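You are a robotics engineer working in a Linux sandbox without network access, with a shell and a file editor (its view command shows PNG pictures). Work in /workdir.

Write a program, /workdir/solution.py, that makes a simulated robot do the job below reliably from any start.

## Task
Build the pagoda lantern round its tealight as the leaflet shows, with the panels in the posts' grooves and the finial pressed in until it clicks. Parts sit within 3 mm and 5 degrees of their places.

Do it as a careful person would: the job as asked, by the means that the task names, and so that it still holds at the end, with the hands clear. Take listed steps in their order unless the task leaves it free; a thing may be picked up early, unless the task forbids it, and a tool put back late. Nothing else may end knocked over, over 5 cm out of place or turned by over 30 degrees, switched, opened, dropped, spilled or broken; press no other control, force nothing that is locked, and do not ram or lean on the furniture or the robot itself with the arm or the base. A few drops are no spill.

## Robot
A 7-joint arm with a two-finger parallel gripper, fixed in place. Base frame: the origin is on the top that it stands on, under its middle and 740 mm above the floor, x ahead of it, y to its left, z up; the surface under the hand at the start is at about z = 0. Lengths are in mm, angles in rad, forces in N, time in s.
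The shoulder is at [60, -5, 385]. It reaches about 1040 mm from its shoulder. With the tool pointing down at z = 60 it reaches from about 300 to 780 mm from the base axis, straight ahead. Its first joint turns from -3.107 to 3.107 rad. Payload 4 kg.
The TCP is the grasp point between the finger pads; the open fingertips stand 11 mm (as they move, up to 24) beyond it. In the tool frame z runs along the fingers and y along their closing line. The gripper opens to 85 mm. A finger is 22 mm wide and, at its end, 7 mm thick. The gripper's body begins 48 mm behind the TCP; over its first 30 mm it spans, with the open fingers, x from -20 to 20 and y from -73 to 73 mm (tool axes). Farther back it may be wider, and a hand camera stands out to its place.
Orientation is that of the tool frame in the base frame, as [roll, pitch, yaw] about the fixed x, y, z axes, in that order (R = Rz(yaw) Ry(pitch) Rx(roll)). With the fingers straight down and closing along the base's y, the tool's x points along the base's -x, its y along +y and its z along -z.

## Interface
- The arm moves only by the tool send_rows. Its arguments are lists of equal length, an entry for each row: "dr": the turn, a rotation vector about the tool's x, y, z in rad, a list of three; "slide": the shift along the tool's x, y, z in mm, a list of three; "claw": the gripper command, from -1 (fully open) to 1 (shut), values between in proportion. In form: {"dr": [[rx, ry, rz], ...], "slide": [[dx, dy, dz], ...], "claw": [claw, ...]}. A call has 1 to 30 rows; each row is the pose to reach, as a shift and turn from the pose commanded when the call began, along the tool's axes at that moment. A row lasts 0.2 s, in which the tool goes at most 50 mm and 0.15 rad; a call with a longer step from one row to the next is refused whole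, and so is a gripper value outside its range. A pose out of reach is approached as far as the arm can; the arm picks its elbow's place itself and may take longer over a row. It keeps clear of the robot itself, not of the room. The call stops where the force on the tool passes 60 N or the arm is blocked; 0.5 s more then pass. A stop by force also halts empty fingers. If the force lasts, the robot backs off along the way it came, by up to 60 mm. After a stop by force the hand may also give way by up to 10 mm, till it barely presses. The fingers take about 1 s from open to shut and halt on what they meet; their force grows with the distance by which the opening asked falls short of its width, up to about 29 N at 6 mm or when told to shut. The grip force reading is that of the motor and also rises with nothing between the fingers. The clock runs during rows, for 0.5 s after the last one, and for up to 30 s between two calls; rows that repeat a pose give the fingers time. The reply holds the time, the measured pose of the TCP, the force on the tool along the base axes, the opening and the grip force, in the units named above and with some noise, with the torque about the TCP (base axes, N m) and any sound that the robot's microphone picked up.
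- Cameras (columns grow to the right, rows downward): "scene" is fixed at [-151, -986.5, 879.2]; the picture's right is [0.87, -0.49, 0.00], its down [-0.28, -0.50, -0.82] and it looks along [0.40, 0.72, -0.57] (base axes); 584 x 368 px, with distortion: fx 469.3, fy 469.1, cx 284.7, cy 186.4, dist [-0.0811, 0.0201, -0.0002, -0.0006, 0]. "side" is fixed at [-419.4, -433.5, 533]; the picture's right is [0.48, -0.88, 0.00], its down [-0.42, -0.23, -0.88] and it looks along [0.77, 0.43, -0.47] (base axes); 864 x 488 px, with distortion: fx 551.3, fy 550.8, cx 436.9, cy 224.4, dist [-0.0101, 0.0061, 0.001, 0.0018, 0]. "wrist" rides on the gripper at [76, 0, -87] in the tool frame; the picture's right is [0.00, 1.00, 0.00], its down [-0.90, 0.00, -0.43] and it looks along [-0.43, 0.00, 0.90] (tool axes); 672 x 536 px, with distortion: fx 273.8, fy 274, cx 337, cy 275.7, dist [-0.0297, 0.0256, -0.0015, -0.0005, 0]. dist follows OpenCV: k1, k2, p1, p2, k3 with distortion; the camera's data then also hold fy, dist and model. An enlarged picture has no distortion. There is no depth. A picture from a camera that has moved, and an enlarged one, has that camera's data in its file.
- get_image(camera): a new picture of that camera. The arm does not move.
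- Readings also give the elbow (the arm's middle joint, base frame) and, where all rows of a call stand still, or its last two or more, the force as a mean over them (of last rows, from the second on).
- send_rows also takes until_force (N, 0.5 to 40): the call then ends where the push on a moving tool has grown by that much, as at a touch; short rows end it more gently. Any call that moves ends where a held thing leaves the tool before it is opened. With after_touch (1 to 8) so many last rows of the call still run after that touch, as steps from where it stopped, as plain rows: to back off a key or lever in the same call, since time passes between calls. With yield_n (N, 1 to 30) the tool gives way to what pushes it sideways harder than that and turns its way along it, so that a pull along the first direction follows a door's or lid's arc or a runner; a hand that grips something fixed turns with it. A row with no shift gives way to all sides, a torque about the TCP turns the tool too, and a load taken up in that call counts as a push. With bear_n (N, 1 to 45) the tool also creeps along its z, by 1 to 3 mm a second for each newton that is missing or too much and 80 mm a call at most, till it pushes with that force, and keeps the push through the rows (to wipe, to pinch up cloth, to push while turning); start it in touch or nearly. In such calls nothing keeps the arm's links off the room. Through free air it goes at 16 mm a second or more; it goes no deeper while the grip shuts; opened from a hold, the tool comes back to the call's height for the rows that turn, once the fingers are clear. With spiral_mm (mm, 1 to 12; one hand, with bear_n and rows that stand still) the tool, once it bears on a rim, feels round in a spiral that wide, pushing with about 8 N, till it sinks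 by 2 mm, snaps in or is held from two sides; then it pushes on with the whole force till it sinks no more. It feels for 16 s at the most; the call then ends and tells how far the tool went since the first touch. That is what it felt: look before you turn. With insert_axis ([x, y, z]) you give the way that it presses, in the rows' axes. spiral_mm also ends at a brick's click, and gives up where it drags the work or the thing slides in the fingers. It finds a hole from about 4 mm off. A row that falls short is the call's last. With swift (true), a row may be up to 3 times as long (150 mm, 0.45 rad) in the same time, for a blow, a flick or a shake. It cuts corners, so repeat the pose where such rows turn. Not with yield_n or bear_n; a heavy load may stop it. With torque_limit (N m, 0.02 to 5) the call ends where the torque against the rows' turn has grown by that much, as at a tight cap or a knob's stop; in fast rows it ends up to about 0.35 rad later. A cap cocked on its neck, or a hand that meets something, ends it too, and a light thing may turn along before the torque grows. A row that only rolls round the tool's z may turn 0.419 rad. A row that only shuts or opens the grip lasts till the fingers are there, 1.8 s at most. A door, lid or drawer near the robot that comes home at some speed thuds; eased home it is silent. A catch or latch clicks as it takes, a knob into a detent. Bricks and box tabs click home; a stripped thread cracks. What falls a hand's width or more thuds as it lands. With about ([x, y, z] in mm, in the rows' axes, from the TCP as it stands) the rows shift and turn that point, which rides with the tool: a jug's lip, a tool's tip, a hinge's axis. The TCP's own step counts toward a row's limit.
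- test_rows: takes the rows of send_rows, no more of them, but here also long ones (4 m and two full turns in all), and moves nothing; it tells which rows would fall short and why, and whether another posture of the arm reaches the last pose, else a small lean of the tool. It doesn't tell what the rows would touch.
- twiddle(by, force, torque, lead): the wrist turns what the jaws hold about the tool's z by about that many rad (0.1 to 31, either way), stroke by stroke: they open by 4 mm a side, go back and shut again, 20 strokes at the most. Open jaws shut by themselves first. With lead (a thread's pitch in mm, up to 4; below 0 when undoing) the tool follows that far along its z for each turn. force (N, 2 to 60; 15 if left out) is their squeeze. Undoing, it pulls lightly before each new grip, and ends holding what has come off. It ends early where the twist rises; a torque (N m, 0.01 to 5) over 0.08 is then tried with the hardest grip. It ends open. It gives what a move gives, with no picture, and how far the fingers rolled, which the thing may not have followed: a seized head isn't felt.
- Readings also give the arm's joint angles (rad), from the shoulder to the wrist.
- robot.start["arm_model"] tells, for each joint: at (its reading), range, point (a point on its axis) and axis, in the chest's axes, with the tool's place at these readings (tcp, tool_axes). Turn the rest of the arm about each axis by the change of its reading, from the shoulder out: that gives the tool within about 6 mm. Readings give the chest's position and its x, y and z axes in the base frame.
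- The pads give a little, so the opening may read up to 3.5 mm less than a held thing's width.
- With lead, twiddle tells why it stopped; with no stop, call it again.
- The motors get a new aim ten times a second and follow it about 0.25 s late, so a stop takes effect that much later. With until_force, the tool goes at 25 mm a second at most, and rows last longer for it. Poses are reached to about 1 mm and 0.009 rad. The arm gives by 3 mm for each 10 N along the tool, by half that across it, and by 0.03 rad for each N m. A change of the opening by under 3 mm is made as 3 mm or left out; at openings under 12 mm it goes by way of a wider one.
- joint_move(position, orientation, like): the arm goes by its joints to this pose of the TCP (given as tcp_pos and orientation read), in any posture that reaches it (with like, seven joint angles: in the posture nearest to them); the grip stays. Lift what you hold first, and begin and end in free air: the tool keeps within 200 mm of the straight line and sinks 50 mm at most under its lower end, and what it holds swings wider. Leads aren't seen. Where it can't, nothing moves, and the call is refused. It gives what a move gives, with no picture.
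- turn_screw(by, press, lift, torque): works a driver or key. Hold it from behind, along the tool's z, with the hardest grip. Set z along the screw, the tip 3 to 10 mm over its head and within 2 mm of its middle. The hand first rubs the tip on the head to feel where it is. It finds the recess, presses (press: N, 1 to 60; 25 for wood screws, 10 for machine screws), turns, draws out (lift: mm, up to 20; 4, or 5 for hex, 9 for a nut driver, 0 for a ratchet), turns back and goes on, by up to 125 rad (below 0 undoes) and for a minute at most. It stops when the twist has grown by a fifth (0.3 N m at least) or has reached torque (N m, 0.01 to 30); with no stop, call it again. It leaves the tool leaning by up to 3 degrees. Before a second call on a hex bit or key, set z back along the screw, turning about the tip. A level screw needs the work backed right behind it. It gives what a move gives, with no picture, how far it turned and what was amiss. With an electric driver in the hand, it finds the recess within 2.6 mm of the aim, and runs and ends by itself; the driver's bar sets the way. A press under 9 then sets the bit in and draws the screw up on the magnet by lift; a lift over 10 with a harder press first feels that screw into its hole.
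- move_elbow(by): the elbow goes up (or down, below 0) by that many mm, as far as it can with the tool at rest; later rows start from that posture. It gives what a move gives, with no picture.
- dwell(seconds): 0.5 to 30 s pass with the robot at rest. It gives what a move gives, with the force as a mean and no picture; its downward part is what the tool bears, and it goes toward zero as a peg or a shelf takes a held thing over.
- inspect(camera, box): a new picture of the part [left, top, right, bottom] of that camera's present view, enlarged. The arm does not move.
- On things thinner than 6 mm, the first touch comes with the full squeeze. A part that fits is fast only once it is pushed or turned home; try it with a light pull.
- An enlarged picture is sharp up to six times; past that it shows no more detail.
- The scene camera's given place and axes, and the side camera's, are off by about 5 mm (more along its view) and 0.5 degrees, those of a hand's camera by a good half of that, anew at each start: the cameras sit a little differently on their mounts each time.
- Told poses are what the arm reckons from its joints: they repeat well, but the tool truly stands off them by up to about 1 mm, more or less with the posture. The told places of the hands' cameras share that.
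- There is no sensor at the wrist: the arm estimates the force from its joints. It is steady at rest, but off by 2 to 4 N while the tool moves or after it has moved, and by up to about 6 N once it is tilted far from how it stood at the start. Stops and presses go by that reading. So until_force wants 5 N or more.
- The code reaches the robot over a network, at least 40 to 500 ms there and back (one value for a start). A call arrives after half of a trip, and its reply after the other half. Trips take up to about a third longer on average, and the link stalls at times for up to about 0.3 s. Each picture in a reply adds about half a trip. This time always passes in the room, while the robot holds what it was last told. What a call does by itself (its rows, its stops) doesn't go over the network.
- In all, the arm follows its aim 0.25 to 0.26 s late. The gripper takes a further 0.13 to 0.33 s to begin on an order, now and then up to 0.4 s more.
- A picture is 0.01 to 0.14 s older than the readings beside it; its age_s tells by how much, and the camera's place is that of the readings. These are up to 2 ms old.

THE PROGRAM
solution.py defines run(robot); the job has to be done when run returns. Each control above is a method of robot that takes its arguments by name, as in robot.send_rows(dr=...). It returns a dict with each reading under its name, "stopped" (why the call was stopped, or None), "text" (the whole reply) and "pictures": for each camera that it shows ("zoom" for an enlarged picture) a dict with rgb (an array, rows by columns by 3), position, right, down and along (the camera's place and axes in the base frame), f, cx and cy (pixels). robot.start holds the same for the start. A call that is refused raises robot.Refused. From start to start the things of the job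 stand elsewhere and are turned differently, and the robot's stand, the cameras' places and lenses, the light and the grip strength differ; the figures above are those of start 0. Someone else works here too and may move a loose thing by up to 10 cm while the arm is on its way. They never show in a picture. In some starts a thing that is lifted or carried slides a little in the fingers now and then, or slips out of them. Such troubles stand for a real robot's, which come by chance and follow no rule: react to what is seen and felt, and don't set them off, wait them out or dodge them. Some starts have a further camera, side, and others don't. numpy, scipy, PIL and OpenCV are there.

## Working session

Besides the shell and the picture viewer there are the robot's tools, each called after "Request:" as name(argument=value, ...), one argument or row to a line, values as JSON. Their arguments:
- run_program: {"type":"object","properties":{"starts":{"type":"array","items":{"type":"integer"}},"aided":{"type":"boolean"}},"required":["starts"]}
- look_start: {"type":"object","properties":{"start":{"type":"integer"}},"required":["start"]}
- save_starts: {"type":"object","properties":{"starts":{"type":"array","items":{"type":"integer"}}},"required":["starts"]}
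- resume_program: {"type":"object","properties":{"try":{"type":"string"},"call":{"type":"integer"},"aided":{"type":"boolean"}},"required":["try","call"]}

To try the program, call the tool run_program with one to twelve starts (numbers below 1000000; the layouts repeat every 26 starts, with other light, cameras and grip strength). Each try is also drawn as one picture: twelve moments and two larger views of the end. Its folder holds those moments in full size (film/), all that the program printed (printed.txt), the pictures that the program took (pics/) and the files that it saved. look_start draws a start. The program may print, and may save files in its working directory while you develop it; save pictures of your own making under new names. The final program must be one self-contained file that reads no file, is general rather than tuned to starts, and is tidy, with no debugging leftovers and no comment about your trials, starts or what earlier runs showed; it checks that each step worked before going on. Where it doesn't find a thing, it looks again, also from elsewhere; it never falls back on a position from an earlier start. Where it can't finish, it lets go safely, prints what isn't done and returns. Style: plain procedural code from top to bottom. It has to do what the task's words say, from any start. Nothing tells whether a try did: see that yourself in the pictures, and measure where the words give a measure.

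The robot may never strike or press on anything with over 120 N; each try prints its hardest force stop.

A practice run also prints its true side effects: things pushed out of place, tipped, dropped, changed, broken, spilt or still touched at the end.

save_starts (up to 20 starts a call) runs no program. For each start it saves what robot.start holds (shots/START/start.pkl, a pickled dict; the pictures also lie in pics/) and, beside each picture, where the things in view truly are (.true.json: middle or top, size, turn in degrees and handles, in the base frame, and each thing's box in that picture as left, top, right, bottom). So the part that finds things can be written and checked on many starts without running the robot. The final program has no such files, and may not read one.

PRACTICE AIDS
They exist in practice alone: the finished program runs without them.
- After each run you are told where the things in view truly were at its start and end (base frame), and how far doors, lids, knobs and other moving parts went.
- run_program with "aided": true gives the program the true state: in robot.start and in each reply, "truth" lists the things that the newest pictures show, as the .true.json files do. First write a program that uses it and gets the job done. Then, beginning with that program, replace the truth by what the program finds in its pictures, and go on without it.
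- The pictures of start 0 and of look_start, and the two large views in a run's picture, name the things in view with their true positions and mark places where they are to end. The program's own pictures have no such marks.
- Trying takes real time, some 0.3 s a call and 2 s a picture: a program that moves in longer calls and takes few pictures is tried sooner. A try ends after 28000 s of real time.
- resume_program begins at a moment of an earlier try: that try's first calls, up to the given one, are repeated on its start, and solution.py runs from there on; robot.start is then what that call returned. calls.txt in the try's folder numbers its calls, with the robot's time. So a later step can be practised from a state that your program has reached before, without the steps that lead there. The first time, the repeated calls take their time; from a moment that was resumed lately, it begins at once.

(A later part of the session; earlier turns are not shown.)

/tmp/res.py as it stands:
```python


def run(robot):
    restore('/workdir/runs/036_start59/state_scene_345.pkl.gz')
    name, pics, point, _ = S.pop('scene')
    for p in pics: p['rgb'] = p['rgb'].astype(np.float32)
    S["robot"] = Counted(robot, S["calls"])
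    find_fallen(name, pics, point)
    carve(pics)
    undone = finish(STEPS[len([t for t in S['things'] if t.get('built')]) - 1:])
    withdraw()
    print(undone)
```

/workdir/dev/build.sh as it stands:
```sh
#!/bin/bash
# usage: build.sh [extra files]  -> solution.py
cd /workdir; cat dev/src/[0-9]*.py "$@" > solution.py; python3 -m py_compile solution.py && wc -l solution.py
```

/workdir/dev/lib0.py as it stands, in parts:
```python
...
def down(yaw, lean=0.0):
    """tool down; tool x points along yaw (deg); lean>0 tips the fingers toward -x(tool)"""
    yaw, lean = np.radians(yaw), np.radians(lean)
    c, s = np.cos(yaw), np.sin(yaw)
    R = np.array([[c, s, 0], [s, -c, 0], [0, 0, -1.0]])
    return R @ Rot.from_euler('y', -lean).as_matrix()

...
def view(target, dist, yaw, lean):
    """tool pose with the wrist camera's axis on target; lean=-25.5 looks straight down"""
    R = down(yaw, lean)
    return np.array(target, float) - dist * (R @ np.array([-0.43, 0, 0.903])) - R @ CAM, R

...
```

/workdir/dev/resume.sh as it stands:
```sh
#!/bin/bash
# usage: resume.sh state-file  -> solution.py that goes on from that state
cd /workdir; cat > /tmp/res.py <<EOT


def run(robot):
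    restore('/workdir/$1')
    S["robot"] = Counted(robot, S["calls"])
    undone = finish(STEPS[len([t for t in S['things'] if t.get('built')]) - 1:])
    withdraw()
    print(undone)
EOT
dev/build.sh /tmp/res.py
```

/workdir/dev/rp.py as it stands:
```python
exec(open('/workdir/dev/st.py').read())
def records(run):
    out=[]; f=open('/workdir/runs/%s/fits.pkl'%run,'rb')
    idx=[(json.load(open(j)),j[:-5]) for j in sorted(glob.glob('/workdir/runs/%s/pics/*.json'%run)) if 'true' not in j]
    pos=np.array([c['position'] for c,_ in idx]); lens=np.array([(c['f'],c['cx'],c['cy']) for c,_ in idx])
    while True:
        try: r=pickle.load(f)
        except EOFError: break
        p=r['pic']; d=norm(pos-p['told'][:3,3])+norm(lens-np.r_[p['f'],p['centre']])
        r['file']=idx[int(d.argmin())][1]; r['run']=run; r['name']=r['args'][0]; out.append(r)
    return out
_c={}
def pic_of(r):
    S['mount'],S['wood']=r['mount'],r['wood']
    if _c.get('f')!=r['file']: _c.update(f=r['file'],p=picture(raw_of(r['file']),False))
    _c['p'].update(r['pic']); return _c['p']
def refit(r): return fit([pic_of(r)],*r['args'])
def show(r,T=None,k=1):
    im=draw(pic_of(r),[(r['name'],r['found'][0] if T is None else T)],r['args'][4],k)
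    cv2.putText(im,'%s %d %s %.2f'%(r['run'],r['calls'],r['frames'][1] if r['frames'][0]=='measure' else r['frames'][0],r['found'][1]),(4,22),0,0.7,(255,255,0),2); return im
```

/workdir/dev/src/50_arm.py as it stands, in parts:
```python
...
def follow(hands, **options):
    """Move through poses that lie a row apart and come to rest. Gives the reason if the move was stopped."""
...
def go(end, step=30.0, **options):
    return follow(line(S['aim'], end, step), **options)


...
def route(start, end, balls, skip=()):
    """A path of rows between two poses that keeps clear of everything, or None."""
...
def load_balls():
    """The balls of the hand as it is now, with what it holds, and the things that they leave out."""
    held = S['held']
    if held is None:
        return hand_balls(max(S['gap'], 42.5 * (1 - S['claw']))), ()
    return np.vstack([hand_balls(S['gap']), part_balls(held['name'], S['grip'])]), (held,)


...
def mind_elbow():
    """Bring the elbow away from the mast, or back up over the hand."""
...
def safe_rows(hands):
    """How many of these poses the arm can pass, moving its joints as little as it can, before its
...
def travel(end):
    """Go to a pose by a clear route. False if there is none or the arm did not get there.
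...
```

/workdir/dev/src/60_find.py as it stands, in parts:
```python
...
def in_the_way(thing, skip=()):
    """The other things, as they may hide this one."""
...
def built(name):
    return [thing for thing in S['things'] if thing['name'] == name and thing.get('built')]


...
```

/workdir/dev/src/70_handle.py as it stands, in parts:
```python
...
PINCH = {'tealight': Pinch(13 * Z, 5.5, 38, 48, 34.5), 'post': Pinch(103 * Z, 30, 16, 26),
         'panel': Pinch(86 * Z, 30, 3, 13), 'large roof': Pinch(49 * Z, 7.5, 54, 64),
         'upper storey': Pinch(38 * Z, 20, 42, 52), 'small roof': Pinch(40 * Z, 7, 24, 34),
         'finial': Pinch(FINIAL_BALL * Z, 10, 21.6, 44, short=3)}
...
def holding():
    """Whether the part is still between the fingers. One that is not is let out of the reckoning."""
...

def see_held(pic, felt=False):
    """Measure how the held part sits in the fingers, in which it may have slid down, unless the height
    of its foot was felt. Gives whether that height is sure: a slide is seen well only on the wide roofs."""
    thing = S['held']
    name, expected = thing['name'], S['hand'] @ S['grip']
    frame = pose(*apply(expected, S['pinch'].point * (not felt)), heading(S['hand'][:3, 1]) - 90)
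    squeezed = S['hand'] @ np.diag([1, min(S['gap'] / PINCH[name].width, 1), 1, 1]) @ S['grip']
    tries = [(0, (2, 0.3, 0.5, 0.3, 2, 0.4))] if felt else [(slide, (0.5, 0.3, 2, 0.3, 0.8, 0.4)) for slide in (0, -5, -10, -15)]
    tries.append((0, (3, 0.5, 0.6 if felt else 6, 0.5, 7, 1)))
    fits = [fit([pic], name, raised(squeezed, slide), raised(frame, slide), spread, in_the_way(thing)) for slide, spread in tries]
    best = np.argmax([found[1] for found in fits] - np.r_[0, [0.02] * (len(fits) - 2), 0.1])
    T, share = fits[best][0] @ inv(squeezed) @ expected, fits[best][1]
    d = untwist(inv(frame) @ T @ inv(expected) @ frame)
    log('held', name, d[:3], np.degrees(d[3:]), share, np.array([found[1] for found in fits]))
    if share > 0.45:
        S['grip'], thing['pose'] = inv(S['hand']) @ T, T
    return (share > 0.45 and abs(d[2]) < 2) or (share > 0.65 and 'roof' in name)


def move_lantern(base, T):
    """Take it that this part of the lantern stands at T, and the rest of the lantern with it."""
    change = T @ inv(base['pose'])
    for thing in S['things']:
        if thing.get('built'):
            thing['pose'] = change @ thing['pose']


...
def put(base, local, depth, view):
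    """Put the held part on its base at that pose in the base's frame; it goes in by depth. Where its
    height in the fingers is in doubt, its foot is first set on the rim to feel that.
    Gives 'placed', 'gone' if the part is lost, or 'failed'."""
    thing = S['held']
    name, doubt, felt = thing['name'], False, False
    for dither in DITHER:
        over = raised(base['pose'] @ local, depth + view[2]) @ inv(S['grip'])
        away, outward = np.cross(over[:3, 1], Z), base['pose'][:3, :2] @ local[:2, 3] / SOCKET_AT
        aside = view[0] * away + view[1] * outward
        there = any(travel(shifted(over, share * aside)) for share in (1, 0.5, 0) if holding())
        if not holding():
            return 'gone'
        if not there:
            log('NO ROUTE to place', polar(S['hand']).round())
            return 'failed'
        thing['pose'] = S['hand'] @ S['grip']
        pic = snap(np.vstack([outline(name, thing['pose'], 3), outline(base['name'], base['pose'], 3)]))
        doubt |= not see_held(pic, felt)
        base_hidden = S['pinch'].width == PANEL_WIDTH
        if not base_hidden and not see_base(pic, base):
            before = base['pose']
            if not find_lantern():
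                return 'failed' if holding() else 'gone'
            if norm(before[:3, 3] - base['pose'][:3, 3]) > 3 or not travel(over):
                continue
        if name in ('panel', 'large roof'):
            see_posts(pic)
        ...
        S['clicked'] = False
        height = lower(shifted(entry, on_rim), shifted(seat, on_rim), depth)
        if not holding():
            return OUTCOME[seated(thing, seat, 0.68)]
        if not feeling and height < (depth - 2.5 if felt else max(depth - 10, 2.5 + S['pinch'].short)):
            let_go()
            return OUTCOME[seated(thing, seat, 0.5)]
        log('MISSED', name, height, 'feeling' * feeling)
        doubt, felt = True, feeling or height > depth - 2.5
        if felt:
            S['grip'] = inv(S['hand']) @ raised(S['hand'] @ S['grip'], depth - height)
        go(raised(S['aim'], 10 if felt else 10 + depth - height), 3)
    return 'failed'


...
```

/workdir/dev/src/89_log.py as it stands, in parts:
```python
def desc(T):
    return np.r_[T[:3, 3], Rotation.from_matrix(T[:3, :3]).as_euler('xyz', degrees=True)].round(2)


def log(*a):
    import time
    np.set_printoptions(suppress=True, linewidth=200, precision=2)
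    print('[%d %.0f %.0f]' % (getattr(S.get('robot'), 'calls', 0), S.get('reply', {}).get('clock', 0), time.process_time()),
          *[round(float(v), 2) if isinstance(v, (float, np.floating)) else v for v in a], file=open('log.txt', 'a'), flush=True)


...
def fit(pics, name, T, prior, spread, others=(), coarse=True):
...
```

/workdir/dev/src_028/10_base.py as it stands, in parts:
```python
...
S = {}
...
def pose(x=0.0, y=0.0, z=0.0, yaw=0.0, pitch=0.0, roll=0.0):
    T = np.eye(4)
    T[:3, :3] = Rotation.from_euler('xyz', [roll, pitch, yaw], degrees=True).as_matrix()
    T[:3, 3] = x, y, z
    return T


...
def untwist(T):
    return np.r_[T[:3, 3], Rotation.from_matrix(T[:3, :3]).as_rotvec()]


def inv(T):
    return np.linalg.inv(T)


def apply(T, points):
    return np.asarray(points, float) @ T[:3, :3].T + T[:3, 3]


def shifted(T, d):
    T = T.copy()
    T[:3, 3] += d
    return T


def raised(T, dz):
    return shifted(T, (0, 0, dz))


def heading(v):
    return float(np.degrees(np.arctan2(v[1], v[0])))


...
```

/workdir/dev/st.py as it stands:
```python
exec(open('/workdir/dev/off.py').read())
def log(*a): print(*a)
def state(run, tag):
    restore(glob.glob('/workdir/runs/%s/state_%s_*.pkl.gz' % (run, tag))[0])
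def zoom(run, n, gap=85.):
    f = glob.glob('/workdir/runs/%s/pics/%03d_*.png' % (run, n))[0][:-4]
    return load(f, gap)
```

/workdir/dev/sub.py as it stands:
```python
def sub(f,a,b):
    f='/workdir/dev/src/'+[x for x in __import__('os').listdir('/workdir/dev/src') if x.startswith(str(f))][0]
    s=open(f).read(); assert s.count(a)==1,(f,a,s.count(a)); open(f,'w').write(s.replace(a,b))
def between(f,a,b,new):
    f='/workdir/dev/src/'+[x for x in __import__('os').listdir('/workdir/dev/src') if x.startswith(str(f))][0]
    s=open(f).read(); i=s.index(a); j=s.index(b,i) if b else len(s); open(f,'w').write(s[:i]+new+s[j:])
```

View /workdir/out/a.png

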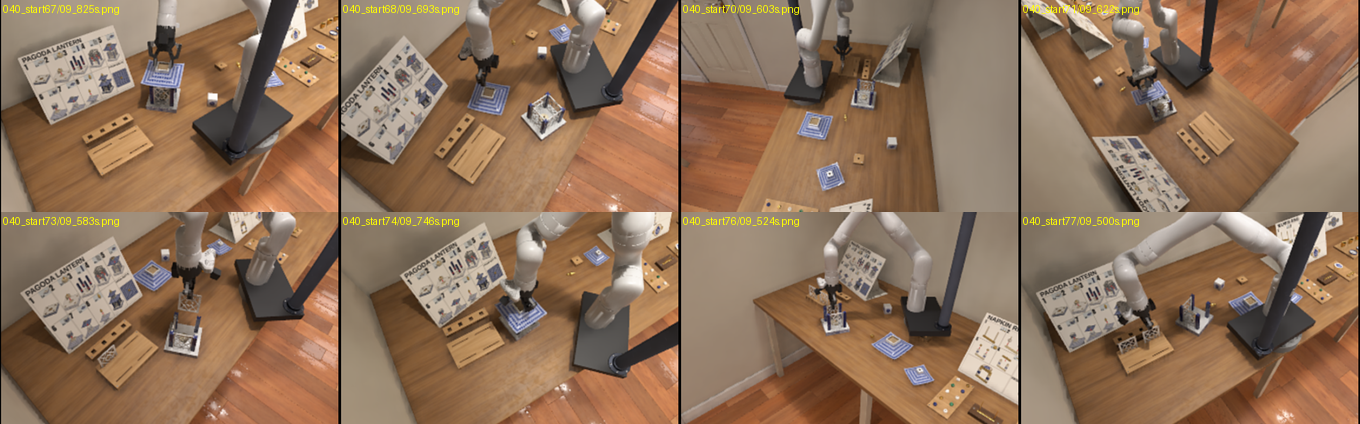

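```bash
cd /workdir && sed 's/  */ /g' runs/040_start74/log.txt | awk -F'[][ ]' '$2>=276 && $2<=365' | awk '!/post top/ || NR<14' | cut -c1-150 | head -75
```

```text
[278 614 54] placed panel [ 0.33 -0. -0.09 0.05 0.02 0.46] 0.98 true None
[278 614 54] plan large roof cost 9.75 pick [-42. 308. 62. 0. -0. -3.] place [ 10. 320. 212. 0. 0. 41.]
[282 622 55] take large roof [ 288.65 -206.83 -0.12 -0.04 -0.12 45.32] moved [-0.2 0.07 -0.32] 0.97 true None
[286 629 55] gap 54.0 37.5 [ 0.33 -0.33 0.19]
[290 638 56] held large roof [-0.25 0.05 -0.06] [ 0.18 -0.17 0.07] 0.99 [0.99 0.99 0.59 0.59 0.99]
[290 638 56] base plinth [375.07 55.12 0.35 0.04 -0.09 50.93] [ 0.7 0.86 -0. ] 1.0
[290 638 56] post top [-43.56 45.04 122.92] 0.0
[290 638 56] post top [ 44.05 44.22 123.61] 0.74
[290 638 56] post top [-43.77 -43.5 123.87] 0.0
[290 638 56] post top [ 44.04 -44.69 123.65] 0.92
[292 645 56] lined up [-0.04 -0.1 ] [0.13 0.24 0.33]
[293 648 56] lowered [-0.18 -0.14 5.17] [ 0.15 0.17 -0.15] True [1.7, 0.9, -1.6]
[293 648 56] MISSED large roof 5.17 
[296 652 57] held large roof [ 0.25 -0.84 -1.98] [-0.02 -2.99 0.05] 0.41 [0.41 0.45]
[296 652 57] base plinth [375.28 54.77 0.37 0.04 -0.09 51.53] [-0.14 -0.37 0.02] 0.88
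[298 657 57] lined up [ 0.41 -0.47] [-0.03 -0.18 0.35]
[299 660 57] lowered [-0.15 -0.04 6.88] [ 0.14 0.18 -0.82] True [2.9, 0.4, -2.3]
[299 660 57] MISSED large roof 6.88 
[302 664 57] held large roof [0.46 0.14 0.19] [-0.07 -4.27 0.01] 0.37 [0.37 0.42]
[302 664 57] base plinth [375.55 54.87 0.4 0.04 -0.09 51.46] [ 0.24 -0.15 0.03] 0.86
[304 670 58] lined up [ 0.13 -0.03] [-0.11 0.03 -0.11]
[305 672 58] lowered [-0.62 -0.33 7.07] [-0.09 0.13 -0.7 ] True [0.9, -1.3, -2.0]
[305 672 58] MISSED large roof 7.07 
[308 676 58] held large roof [ 0.44 -0.87 -1.7 ] [ 0.12 -3.41 0.06] 0.41 [0.41 0.41]
[308 676 58] base plinth [375.51 54.62 0.44 0.03 -0.09 51.8 ] [-0.22 -0.13 0.04] 0.89
[310 682 58] lined up [0.02 0.31] [-0.25 0. 0.22]
[311 684 58] lowered [-0.12 0.57 6.86] [ 0.06 0.01 -0.47] True [1.0, -1.1, -2.5]
[311 684 58] MISSED large roof 6.86 
[314 688 59] held large roof [0.59 0.09 0.16] [-0.13 -4.41 -0.1 ] 0.37 [0.37 0.4 ]
[314 688 59] base plinth [375.44 54.47 0.48 0.03 -0.09 51.9 ] [-0.15 -0.03 0.03] 0.85
[316 693 59] lined up [ 0.4 -0.07] [-0.07 -0.01 0.24]
[317 696 59] lowered [-0.15 -1.46 7.06] [ 0.18 0.1 -0.88] True [1.7, -1.2, -1.8]
[317 696 59] MISSED large roof 7.06 
[320 700 59] held large roof [0.61 0.22 0.13] [-0.02 -4.39 -0.09] 0.37 [0.37 0.42]
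[320 700 60] base plinth [375.4 54.93 0.5 0.03 -0.09 51.35] [0.33 0.31 0.02] 0.84
[322 705 60] lined up [-0.1 0.26] [-0.07 -0.21 0.21]
[323 708 60] lowered [-1.66 -0. 6.98] [-0.02 0.09 -0.45] True [2.2, 0.1, -2.9]
[323 708 60] MISSED large roof 6.98 
[326 711 60] held large roof [ 0.5 -0.9 -1.65] [ 0.11 -3.5 0.03] 0.39 [0.39 0.42]
[326 711 60] base plinth [374.91 54.81 0.51 0.03 -0.1 50.51] [-0.4 0.31 0.01] 0.88
[328 717 60] lined up [-0.15 0.85] [ 0.08 -0.09 0.22]
[329 720 60] lowered [ 0.52 -0.36 7.09] [ 0.2 -0.05 -0.38] True [2.5, -0.8, -2.5]
[329 720 60] MISSED large roof 7.09 
[332 724 61] held large roof [ 0.5 -0.91 -1.57] [ 0.08 -3.46 0.04] 0.42 [0.42 0.41]
[332 724 61] base plinth [374.68 55.04 0.5 0.03 -0.1 50.33] [ 0.03 0.32 -0. ] 0.86
[334 729 61] lined up [-0.08 -0.05] [0.08 0.07 0.05]
[335 732 61] lowered [-0.35 0.85 6.9 ] [ 0.06 0.05 -0.28] True [1.8, 0.2, -2.8]
[335 732 61] MISSED large roof 6.9 
[338 736 62] held large roof [ 0.54 -0.92 -1.7 ] [ 0.08 -3.51 0.02] 0.4 [0.4 0.42]
[338 736 62] base plinth [374.95 54.98 0.52 0.03 -0.1 50.32] [ 0.13 -0.25 0.02] 0.95
[340 741 62] lined up [0.12 0.04] [ 0. 0.05 -0.1 ]
[341 744 62] lowered [ 0.07 -2.17 7.28] [ 0.05 0.03 -0.18] True [1.7, 0.0, -1.8]
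[341 744 62] MISSED large roof 7.28 
[344 747 62] held large roof [ 0.53 0.06 -0.94] [-0.03 -3.69 -0.03] 0.32 [0.32 0.42]
[344 747 62] base plinth [374.97 54.9 0.5 0.03 -0.1 50.02] [-0.05 -0.06 -0.02] 0.91
[346 753 63] lined up [0.16 0.15] [-0.05 -0.11 0.01]
[347 756 63] lowered [0.36 2.17 6.73] [-0.09 -0.06 0.1 ] True [1.8, -0.1, -2.5]
[347 756 63] MISSED large roof 6.73 
[350 760 63] held large roof [ 0.54 -0.62 -1.64] [ 0.39 -3.53 -0.06] 0.39 [0.39 0.42]
[350 760 63] base plinth [374.85 55.21 0.45 0.04 -0.09 50.2 ] [ 0.16 0.29 -0.05] 0.92
[352 765 63] lined up [ 0.09 -0.04] [ 0.44 -0.4 0.01]
[353 767 63] lowered [-0.06 -3.13 10.14] [-0.01 0.13 -0.02] True [2.7, 0.4, -2.1]
[353 767 63] MISSED large roof 10.14 
[356 771 64] held large roof [ 2.54 0.3 -1.87] [-0.3 -1.81 0.04] 0.54 [0.54 0.58]
[356 771 64] base plinth [375.04 54.84 0.43 0.04 -0.09 50.08] [-0.17 -0.39 -0.02] 0.88
[358 777 64] lined up [-0.4 -0.42] [-0.43 0.08 -0.02]
[359 780 64] lowered [-0.53 -0.43 2.72] [-0.17 0.52 -0.11] True [3.0, 0.0, -2.4]
[360 782 64] lowered [-0.49 -0.38 1.62] [-0.34 0.19 0.05] True [1.5, -0.6, -1.9]
[363 787 64] placed large roof [-0.15 -0.73 -0.64 0.01 0.07 0.21] 0.99 true None
[363 787 65] plan upper storey cost 1.02 pick [-53. 504. 50. -0. 0. -9.] place [ 10. 320. 242. 0. -0. 40.]
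```

```bash
cd /workdir && cat > dev/t28.py <<'E'
exec(open('/workdir/dev/rp.py').read())
from PIL import Image
R=records('040_start74'); ims=[]
for c in (290,296,302):
    rs=[r for r in R if r['calls']==c and r['name']=='large roof']; r=rs[0]; a=list(r['args'])
    print(c,desc(a[1]),desc(a[2]),a[3])
    best=None
    for p in (-15,-10,-5,0,5,10,15):
        fr=a[2]; piv=fr.copy(); piv[:3,3]=apply(a[1],49*Z)
        T0=piv@pose(pitch=p)@inv(piv)@a[1]
        T,s,_=fit([pic_of(r)],'large roof',T0,piv,(2,0.5,2,1,3,1),a[4]); d=untwist(inv(piv)@T@inv(a[1])@piv)
        print('   ',p,round(s,2),d[:3].round(1),np.degrees(d[3:]).round(1))
        if best is None or s>best[1]: best=(T,s)
    ims.append(np.vstack([show(r),show(r,best[0])]))
Image.fromarray(np.hstack(ims)).resize((1400,int(1400*ims[0].shape[0]/3/ims[0].shape[1]))).save('out/a.png')
E
python3 dev/t28.py
```

```text
290 [329.95   0.17 148.78  -0.33  -0.07 140.73] [ 329.82   -0.09  197.78    0.      0.   -129.27] (0.5, 0.3, 2, 0.3, 0.8, 0.4)
    -15 0.33 [-1.  -0.  -0.6] [ 0.5 -5.5 -2.3]
    -10 0.99 [-0.3  0.1 -0.1] [ 0.2 -0.2  0.1]
    -5 0.99 [-0.3  0.1 -0.1] [ 0.2 -0.2  0.1]
    0 0.99 [-0.3  0.1 -0.1] [ 0.2 -0.2  0.1]
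    5 0.99 [-0.3  0.1 -0.1] [ 0.2 -0.2  0.1]
    10 0.99 [-0.2  0.1 -0.1] [ 0.2 -0.2  0.1]
    15 0.43 [ 3.1  0.  -0.7] [0.2 5.6 0.1]
296 [330.39   0.98 148.85  -0.15   0.14 140.82] [ 330.39    0.98  148.85    0.      0.   -129.25] (2, 0.3, 0.5, 0.3, 2, 0.4)
    -15 0.38 [ 1.1 -0.  -6.4] [-0.7 -6.5  0. ]
    -10 0.58 [-1.5 -0.7 -3.8] [-0.6 -1.8 -0.2]
    -5 0.99 [-0.2 -0.  -7.5] [-0.1  0.1 -0. ]
    0 0.99 [-0.2 -0.  -7.5] [-0.1  0.1 -0. ]
    5 0.99 [-0.2 -0.  -7.5] [-0.1  0.1 -0. ]
    10 0.49 [-0.3  0.8 -4.5] [ 0.5  1.4 -0.7]
    15 0.29 [-0.1 -0.5 -4. ] [0.  8.5 0.1]
302 [331.71   0.5  149.27  -0.54  -0.02 141.36] [ 331.71    0.5   149.27    0.      0.   -128.71] (2, 0.3, 0.5, 0.3, 2, 0.4)
    -15 0.39 [-0.1  0.6 -5.5] [ 0.2 -5.5  2.2]
    -10 0.58 [-1.6 -0.7 -3.9] [-0.5 -2.  -0.1]
    -5 0.56 [-1.6  0.9 -3.9] [ 0.4 -1.9  0.1]
    0 0.99 [-0.3 -0.  -7.6] [-0.1 -0.  -0. ]
    5 0.99 [-0.3 -0.  -7.6] [-0.1 -0.  -0. ]
    10 0.46 [-2.3 -0.9 -4.3] [ 1.8  1.2 -0.5]
    15 0.31 [-1.  -0.6 -3.3] [0.3 9.4 0.7]
```

View /workdir/out/a.png

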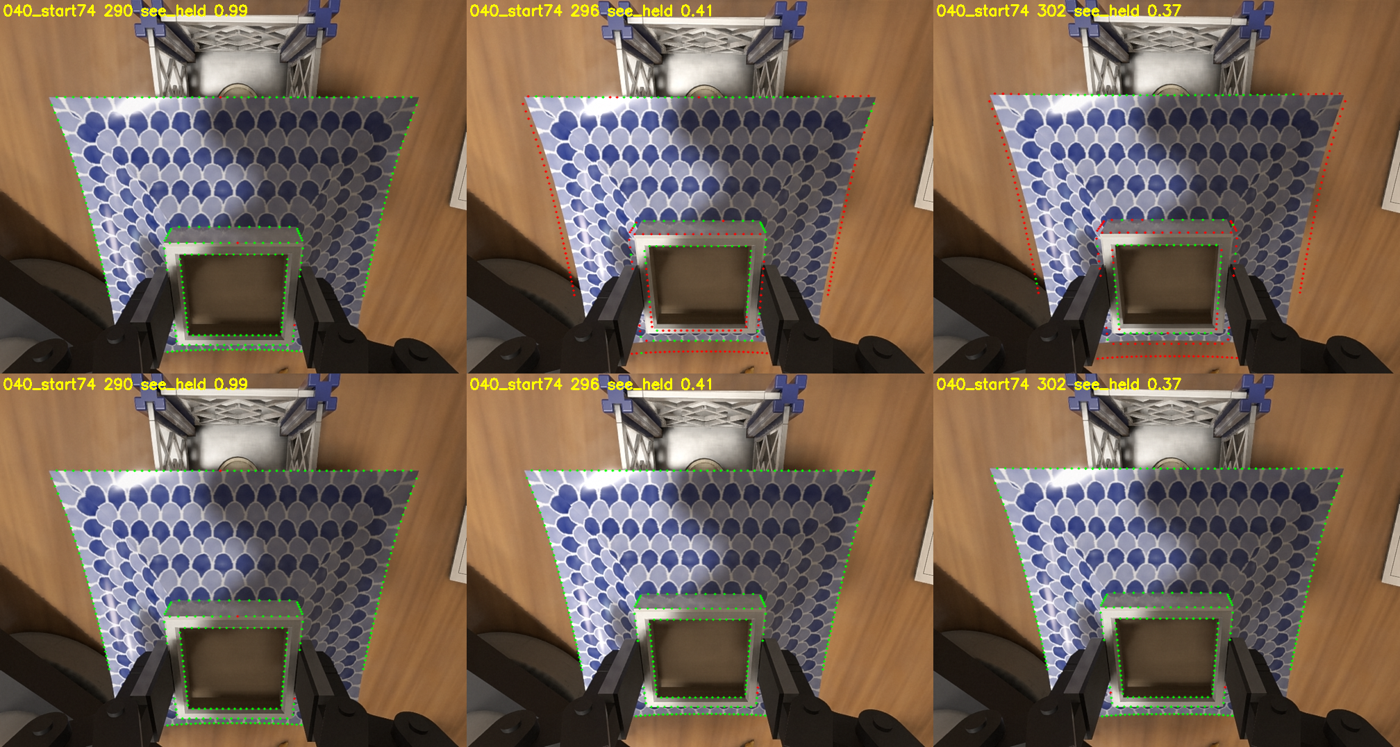

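```bash
cd /workdir && cat > /tmp/e.py <<'E'
exec(open('/workdir/dev/sub.py').read())
between('70',"def see_held(","def move_lantern(",'''def see_held(pic, felt=False):
    """Measure how the held part sits in the fingers, in which it may have slid down. If the height of its
    foot was felt, only a much better match overrules that. Gives the share of it seen and whether it has slid."""
    thing = S['held']
    name, expected = thing['name'], S['hand'] @ S['grip']
    pads, foot = (pose(*apply(expected, point), heading(S['hand'][:3, 1]) - 90) for point in (S['pinch'].point, 0 * Z))
    squeezed = S['hand'] @ np.diag([1, min(S['gap'] / PINCH[name].width, 1), 1, 1]) @ S['grip']
    tries = [(slide, pads, (0.5, 0.3, 2, 0.3, 0.8, 0.4), -0.02 * (slide < 0)) for slide in (0, -5, -10, -15)]
    tries += [(0, pads, (3, 0.5, 6, 0.5, 7, 1), -0.1)]
    tries += [(0, foot, (2, 0.3, 0.5, 0.3, 2, 0.4), 0.2), (0, foot, (3, 0.5, 0.6, 0.5, 7, 1), 0.1)] * felt
    fits = [fit([pic], name, raised(squeezed, slide), raised(frame, slide), spread, in_the_way(thing)) for slide, frame, spread, _ in tries]
    best = np.argmax([found[1] + favour for found, (*_, favour) in zip(fits, tries)])
    T, share, frame = fits[best][0] @ inv(squeezed) @ expected, fits[best][1], tries[best][1]
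    d = untwist(inv(frame) @ T @ inv(expected) @ frame)
    log('held', name, d[:3], np.degrees(d[3:]), share, np.array([found[1] for found in fits]))
    if share > 0.45:
        S['grip'], thing['pose'] = inv(S['hand']) @ T, T
    return share, bool(share > 0.45 and frame is pads and abs(d[2]) > 2)


''')
sub('70',"""        doubt |= not see_held(pic, felt)
""","""        share, slid = see_held(pic, felt)
        felt = felt and not slid
        doubt = (doubt or slid or share < 0.45) and not ('roof' in name and share > 0.65)
""")
sub('70',"""its foot is first set on the rim to feel that.
""","""its foot is first set on the rim to feel that; a roof's is seen well.
""")
sub('70',"there = any(travel(shifted(over, share * aside)) for share in (1, 0.5, 0) if holding())","there = any(travel(shifted(over, part * aside)) for part in (1, 0.5, 0) if holding())")
sub('70',"doubt, felt = True, feeling or height > depth - 2.5","doubt, felt = True, bool(feeling or height > depth - 2.5)")
E
python3 /tmp/e.py; sed -n '/^def put(/,/^def press_home/p' dev/src/70_handle.py; dev/resume.sh runs/040_start74/$(ls runs/040_start74 | grep state_10_)
```

```text
def put(base, local, depth, view):
    """Put the held part on its base at that pose in the base's frame; it goes in by depth. Where its
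    height in the fingers is in doubt, its foot is first set on the rim to feel that; a roof's is seen well.
    Gives 'placed', 'gone' if the part is lost, or 'failed'."""
    thing = S['held']
    name, doubt, felt = thing['name'], False, False
    for dither in DITHER:
        over = raised(base['pose'] @ local, depth + view[2]) @ inv(S['grip'])
        away, outward = np.cross(over[:3, 1], Z), base['pose'][:3, :2] @ local[:2, 3] / SOCKET_AT
        aside = view[0] * away + view[1] * outward
        there = any(travel(shifted(over, part * aside)) for part in (1, 0.5, 0) if holding())
        if not holding():
            return 'gone'
        if not there:
            log('NO ROUTE to place', polar(S['hand']).round())
            return 'failed'
        thing['pose'] = S['hand'] @ S['grip']
        pic = snap(np.vstack([outline(name, thing['pose'], 3), outline(base['name'], base['pose'], 3)]))
        share, slid = see_held(pic, felt)
        felt = felt and not slid
        doubt = (doubt or slid or share < 0.45) and not ('roof' in name and share > 0.65)
        base_hidden = S['pinch'].width == PANEL_WIDTH
        if not base_hidden and not see_base(pic, base):
            before = base['pose']
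            if not find_lantern():
                return 'failed' if holding() else 'gone'
            if norm(before[:3, 3] - base['pose'][:3, 3]) > 3 or not travel(over):
                continue
        if name in ('panel', 'large roof'):
            see_posts(pic)
        feeling = doubt and not felt
        seat, on_rim = base['pose'] @ local, 5 * feeling * over[:3, 1]
        entry = shifted(entry_pose(name, seat), dither[0] * away + dither[1] * over[:3, 1])
        S['clicked'] = False
        height = lower(shifted(entry, on_rim), shifted(seat, on_rim), depth)
        if not holding():
            return OUTCOME[seated(thing, seat, 0.68)]
        if not feeling and height < (depth - 2.5 if felt else max(depth - 10, 2.5 + S['pinch'].short)):
            let_go()
            return OUTCOME[seated(thing, seat, 0.5)]
        log('MISSED', name, height, 'feeling' * feeling)
        doubt, felt = True, bool(feeling or height > depth - 2.5)
        if felt:
            S['grip'] = inv(S['hand']) @ raised(S['hand'] @ S['grip'], depth - height)
        go(raised(S['aim'], 10 if felt else 10 + depth - height), 3)
    return 'failed'


def press_home(finial):
2102 solution.py
```

```bash
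cd /workdir && cat > /tmp/e.py <<'E'
exec(open('/workdir/dev/sub.py').read())
sub('70',"go(raised(S['aim'], 10 if felt else 10 + depth - height), 3)","go(raised(S['aim'], view[2] + (0 if felt else depth - height)), 3)")
E
python3 /tmp/e.py; ls runs/040_start74 | grep state_10_; dev/resume.sh runs/040_start74/state_10_278.pkl.gz
```

```text
state_10_278.pkl.gz
2102 solution.py
```

Request:
resume_program(
  try="040_start74",
  call=278,
)

```text
start 74: the program ran to its end; ended at 842 s after 98 calls; force stops 0; side effects: none; picture: runs/041_start74/film.png
truly, at the start (base frame, mm): lantern plinth middle [375.0, 54.0, 12.0], turned -129.0 degrees; battery tealight middle [314.0, -60.0, 17.0], turned 178.0 degrees; grooved post middle [669.0, 181.0, 66.0], turned -135.0 degrees; fretwork panel middle [545.0, 284.0, 57.0], turned -135.0 degrees; grooved post middle [631.0, 143.0, 66.0], turned -135.0 degrees; fretwork panel middle [466.0, 204.0, 57.0], turned -135.0 degrees; grooved post middle [593.0, 105.0, 66.0], turned -135.0 degrees; fretwork panel middle [602.0, 227.0, 57.0], turned -135.0 degrees; grooved post middle [554.0, 66.0, 66.0], turned -135.0 degrees; fretwork panel middle [523.0, 148.0, 57.0], turned -135.0 degrees; large roof middle [289.0, -207.0, 27.0], turned 45.0 degrees; upper storey middle [363.0, -404.0, 25.0], turned 28.0 degrees; small roof middle [57.0, -440.0, 23.0], turned 51.0 degrees; brass finial middle [180.0, -281.0, 10.0], turned -26.0 degrees
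truly, at the end (base frame, mm): lantern plinth middle [375.0, 54.0, 12.0], turned -129.0 degrees; battery tealight middle [375.0, 54.0, 35.0], turned -154.0 degrees; grooved post middle [437.0, 60.0, 66.0], turned 141.0 degrees; fretwork panel middle [403.0, 88.0, 73.0], turned 140.0 degrees; grooved post middle [381.0, -8.0, 66.0], turned 51.0 degrees; fretwork panel middle [409.0, 27.0, 73.0], turned -130.0 degrees; grooved post middle [313.0, 48.0, 66.0], turned 141.0 degrees; fretwork panel middle [341.0, 82.0, 73.0], turned -129.0 degrees; grooved post middle [369.0, 116.0, 66.0], turned 141.0 degrees; fretwork panel middle [347.0, 20.0, 73.0], turned 141.0 degrees; large roof middle [376.0, 55.0, 144.0], turned 141.0 degrees; upper storey middle [376.0, 55.0, 187.0], turned 141.0 degrees; small roof middle [376.0, 55.0, 228.0], turned 141.0 degrees; brass finial middle [376.0, 55.0, 264.0], turned 111.0 degrees; leaflet middle [689.0, -49.0, 133.0], turned -123.0 degrees
None
```

```bash
cd /workdir && sed 's/  */ /g' runs/041_start74/log.txt | grep -v "post top" | cut -c1-150 | head -16; sed 's/  */ /g' runs/040_start67/log.txt | awk -F'[][ ]' '$2>=340 && $2<=362' | cut -c1-150 | grep -v holder | head
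```

```text
[278 614 1] plan large roof cost 9.75 pick [-42. 308. 62. 0. -0. -3.] place [ 10. 320. 212. 0. 0. 41.]
[282 622 1] take large roof [ 288.75 -206.92 -0.11 -0.03 -0.12 45.32] moved [-0.19 -0.06 -0.31] 0.97 true None
[286 629 1] gap 54.0 37.6 [ 0.46 -0.18 0.3 ]
[290 638 2] held large roof [ 0.08 0.05 -0.08] [ 0.27 -0.17 0.15] 0.99 [0.99 0.99 0.57 0.59 0.99]
[290 638 2] base plinth [374.5 54.94 0.25 0.04 -0.08 50.68] [ 0.2 1.2 -0.1] 0.98
[292 644 3] lined up [-0.23 -0.43] [-0.11 0. 0.21]
[293 648 3] lowered [-0.88 -0.23 5.16] [ 0.05 0.27 -0.17] True [2.7, 1.7, -2.3]
[293 648 3] MISSED large roof 5.16 
[296 652 4] held large roof [-0.24 -0.04 -7.26] [-0.17 0.19 -0.1 ] 0.99 [0.99 0.99 0.99 0.54 0.99 0.45 0.51]
[296 652 4] base plinth [374.64 54.97 0.25 0.04 -0.08 50.46] [ 0.11 -0.09 -0.01] 0.95
[298 659 5] lined up [0.61 0.15] [ 0.05 -0.1 -0.06]
[299 663 5] lowered [-0.16 -0.29 -0.35] [ 0.18 -0.2 0.26] True [1.6, 1.0, -3.1]
[302 667 5] placed large roof [-0.8 -0.79 -0.54 -0.02 0.05 0.29] 1.0 true None
[302 667 5] plan upper storey cost 1.04 pick [-53. 504. 50. -0. 0. -9.] place [ 10. 320. 242. 0. -0. 41.]
[306 677 5] take upper storey [ 362.85 -403.38 0.28 0.03 -0.11 27.93] moved [-0.17 0.04 -0.37] 0.83 true None
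[310 685 5] gap 42.0 36.5 [ 0.37 0.06 -0.59]
[340 919 65] held small roof [-0.07 0.16 -0.2 ] [ 0.17 0.09 -0.07] 0.76 [0.76 0.76 0.27 0.27 0.79]
[340 919 66] base upper storey [357.29 183.06 162.26 -0.13 -0.09 43.94] [ 0.16 -0.07 0.19] 0.74
[342 926 66] lined up [ 0.03 -0.01] [-0.12 -0.16 0.03]
[343 930 66] lowered [-0.15 0.13 0.12] [-0.1 0.03 0.06] True [1.7, 0.3, 3.6]
[346 935 66] placed small roof [-0.12 0.4 0.37 -0.04 -0.03 0.15] 0.85 true None
[350 944 67] plan finial cost 48.63 pick [-47. 385. 22. 26. -58. 24.] place [ 34. 358. 301. -34. 23. 55.]
[351 948 67] NO ROUTE to pick [-50. 381. 194. 20. -15. 54.]
[351 948 67] plan finial cost 51.0 pick [-47. 391. 28. 9. -20. 24.] place [ 35. 346. 292. -82. -14. 99.]
[355 956 67] take finial [ 355.03 -296.32 16.27 179.96 74.37 -22.43] moved [-0.09 0.25 0.44] 0.75 true None
[359 966 67] gap 21.3 31.9 [-0.47 -0.1 -0.1 ]
```

```bash
cd /workdir && cat > dev/droptest2.py <<'E'


plain_put, DROPPED = put, []


def drop_list():
    rng = np.random.default_rng(int(abs(S['robot'].start['tcp_pos'][0] * 10 + S['robot'].start['tcp_pos'][1] * 7)))
    return rng, DROPS(rng)


DROPS = lambda rng: [('panel', int(rng.integers(4))), (str(rng.choice(['large roof', 'upper storey', 'small roof', 'finial'])), 0)]


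def put(base, local, depth, view):
    name = S['held']['name']
    key = (name, len(built(name)))
    rng, drops = drop_list()
    if key in drops and key not in DROPPED and holding():
        DROPPED.append(key)
        hands = route(S['hand'], raised(base['pose'] @ local, depth + view[2]) @ inv(S['grip']), *load_balls())
        if hands is not None:
            share = rng.uniform(0.15, 0.95, 2)[len(DROPPED) % 2]
            leg = hands[:max(1, int(share * len(hands)))]
            while len(leg):
                count = safe_rows(leg)
                follow(leg[:count]); mind_elbow(); leg = leg[count:]
            S['claw'] = -1.0
            follow([S['aim']] * 5)
            log('NOTE dropped', key, share, S['hand'][:3, 3].round())
    return plain_put(base, local, depth, view)
E
dev/build.sh dev/droptest2.py
```

```text
2124 solution.py
```

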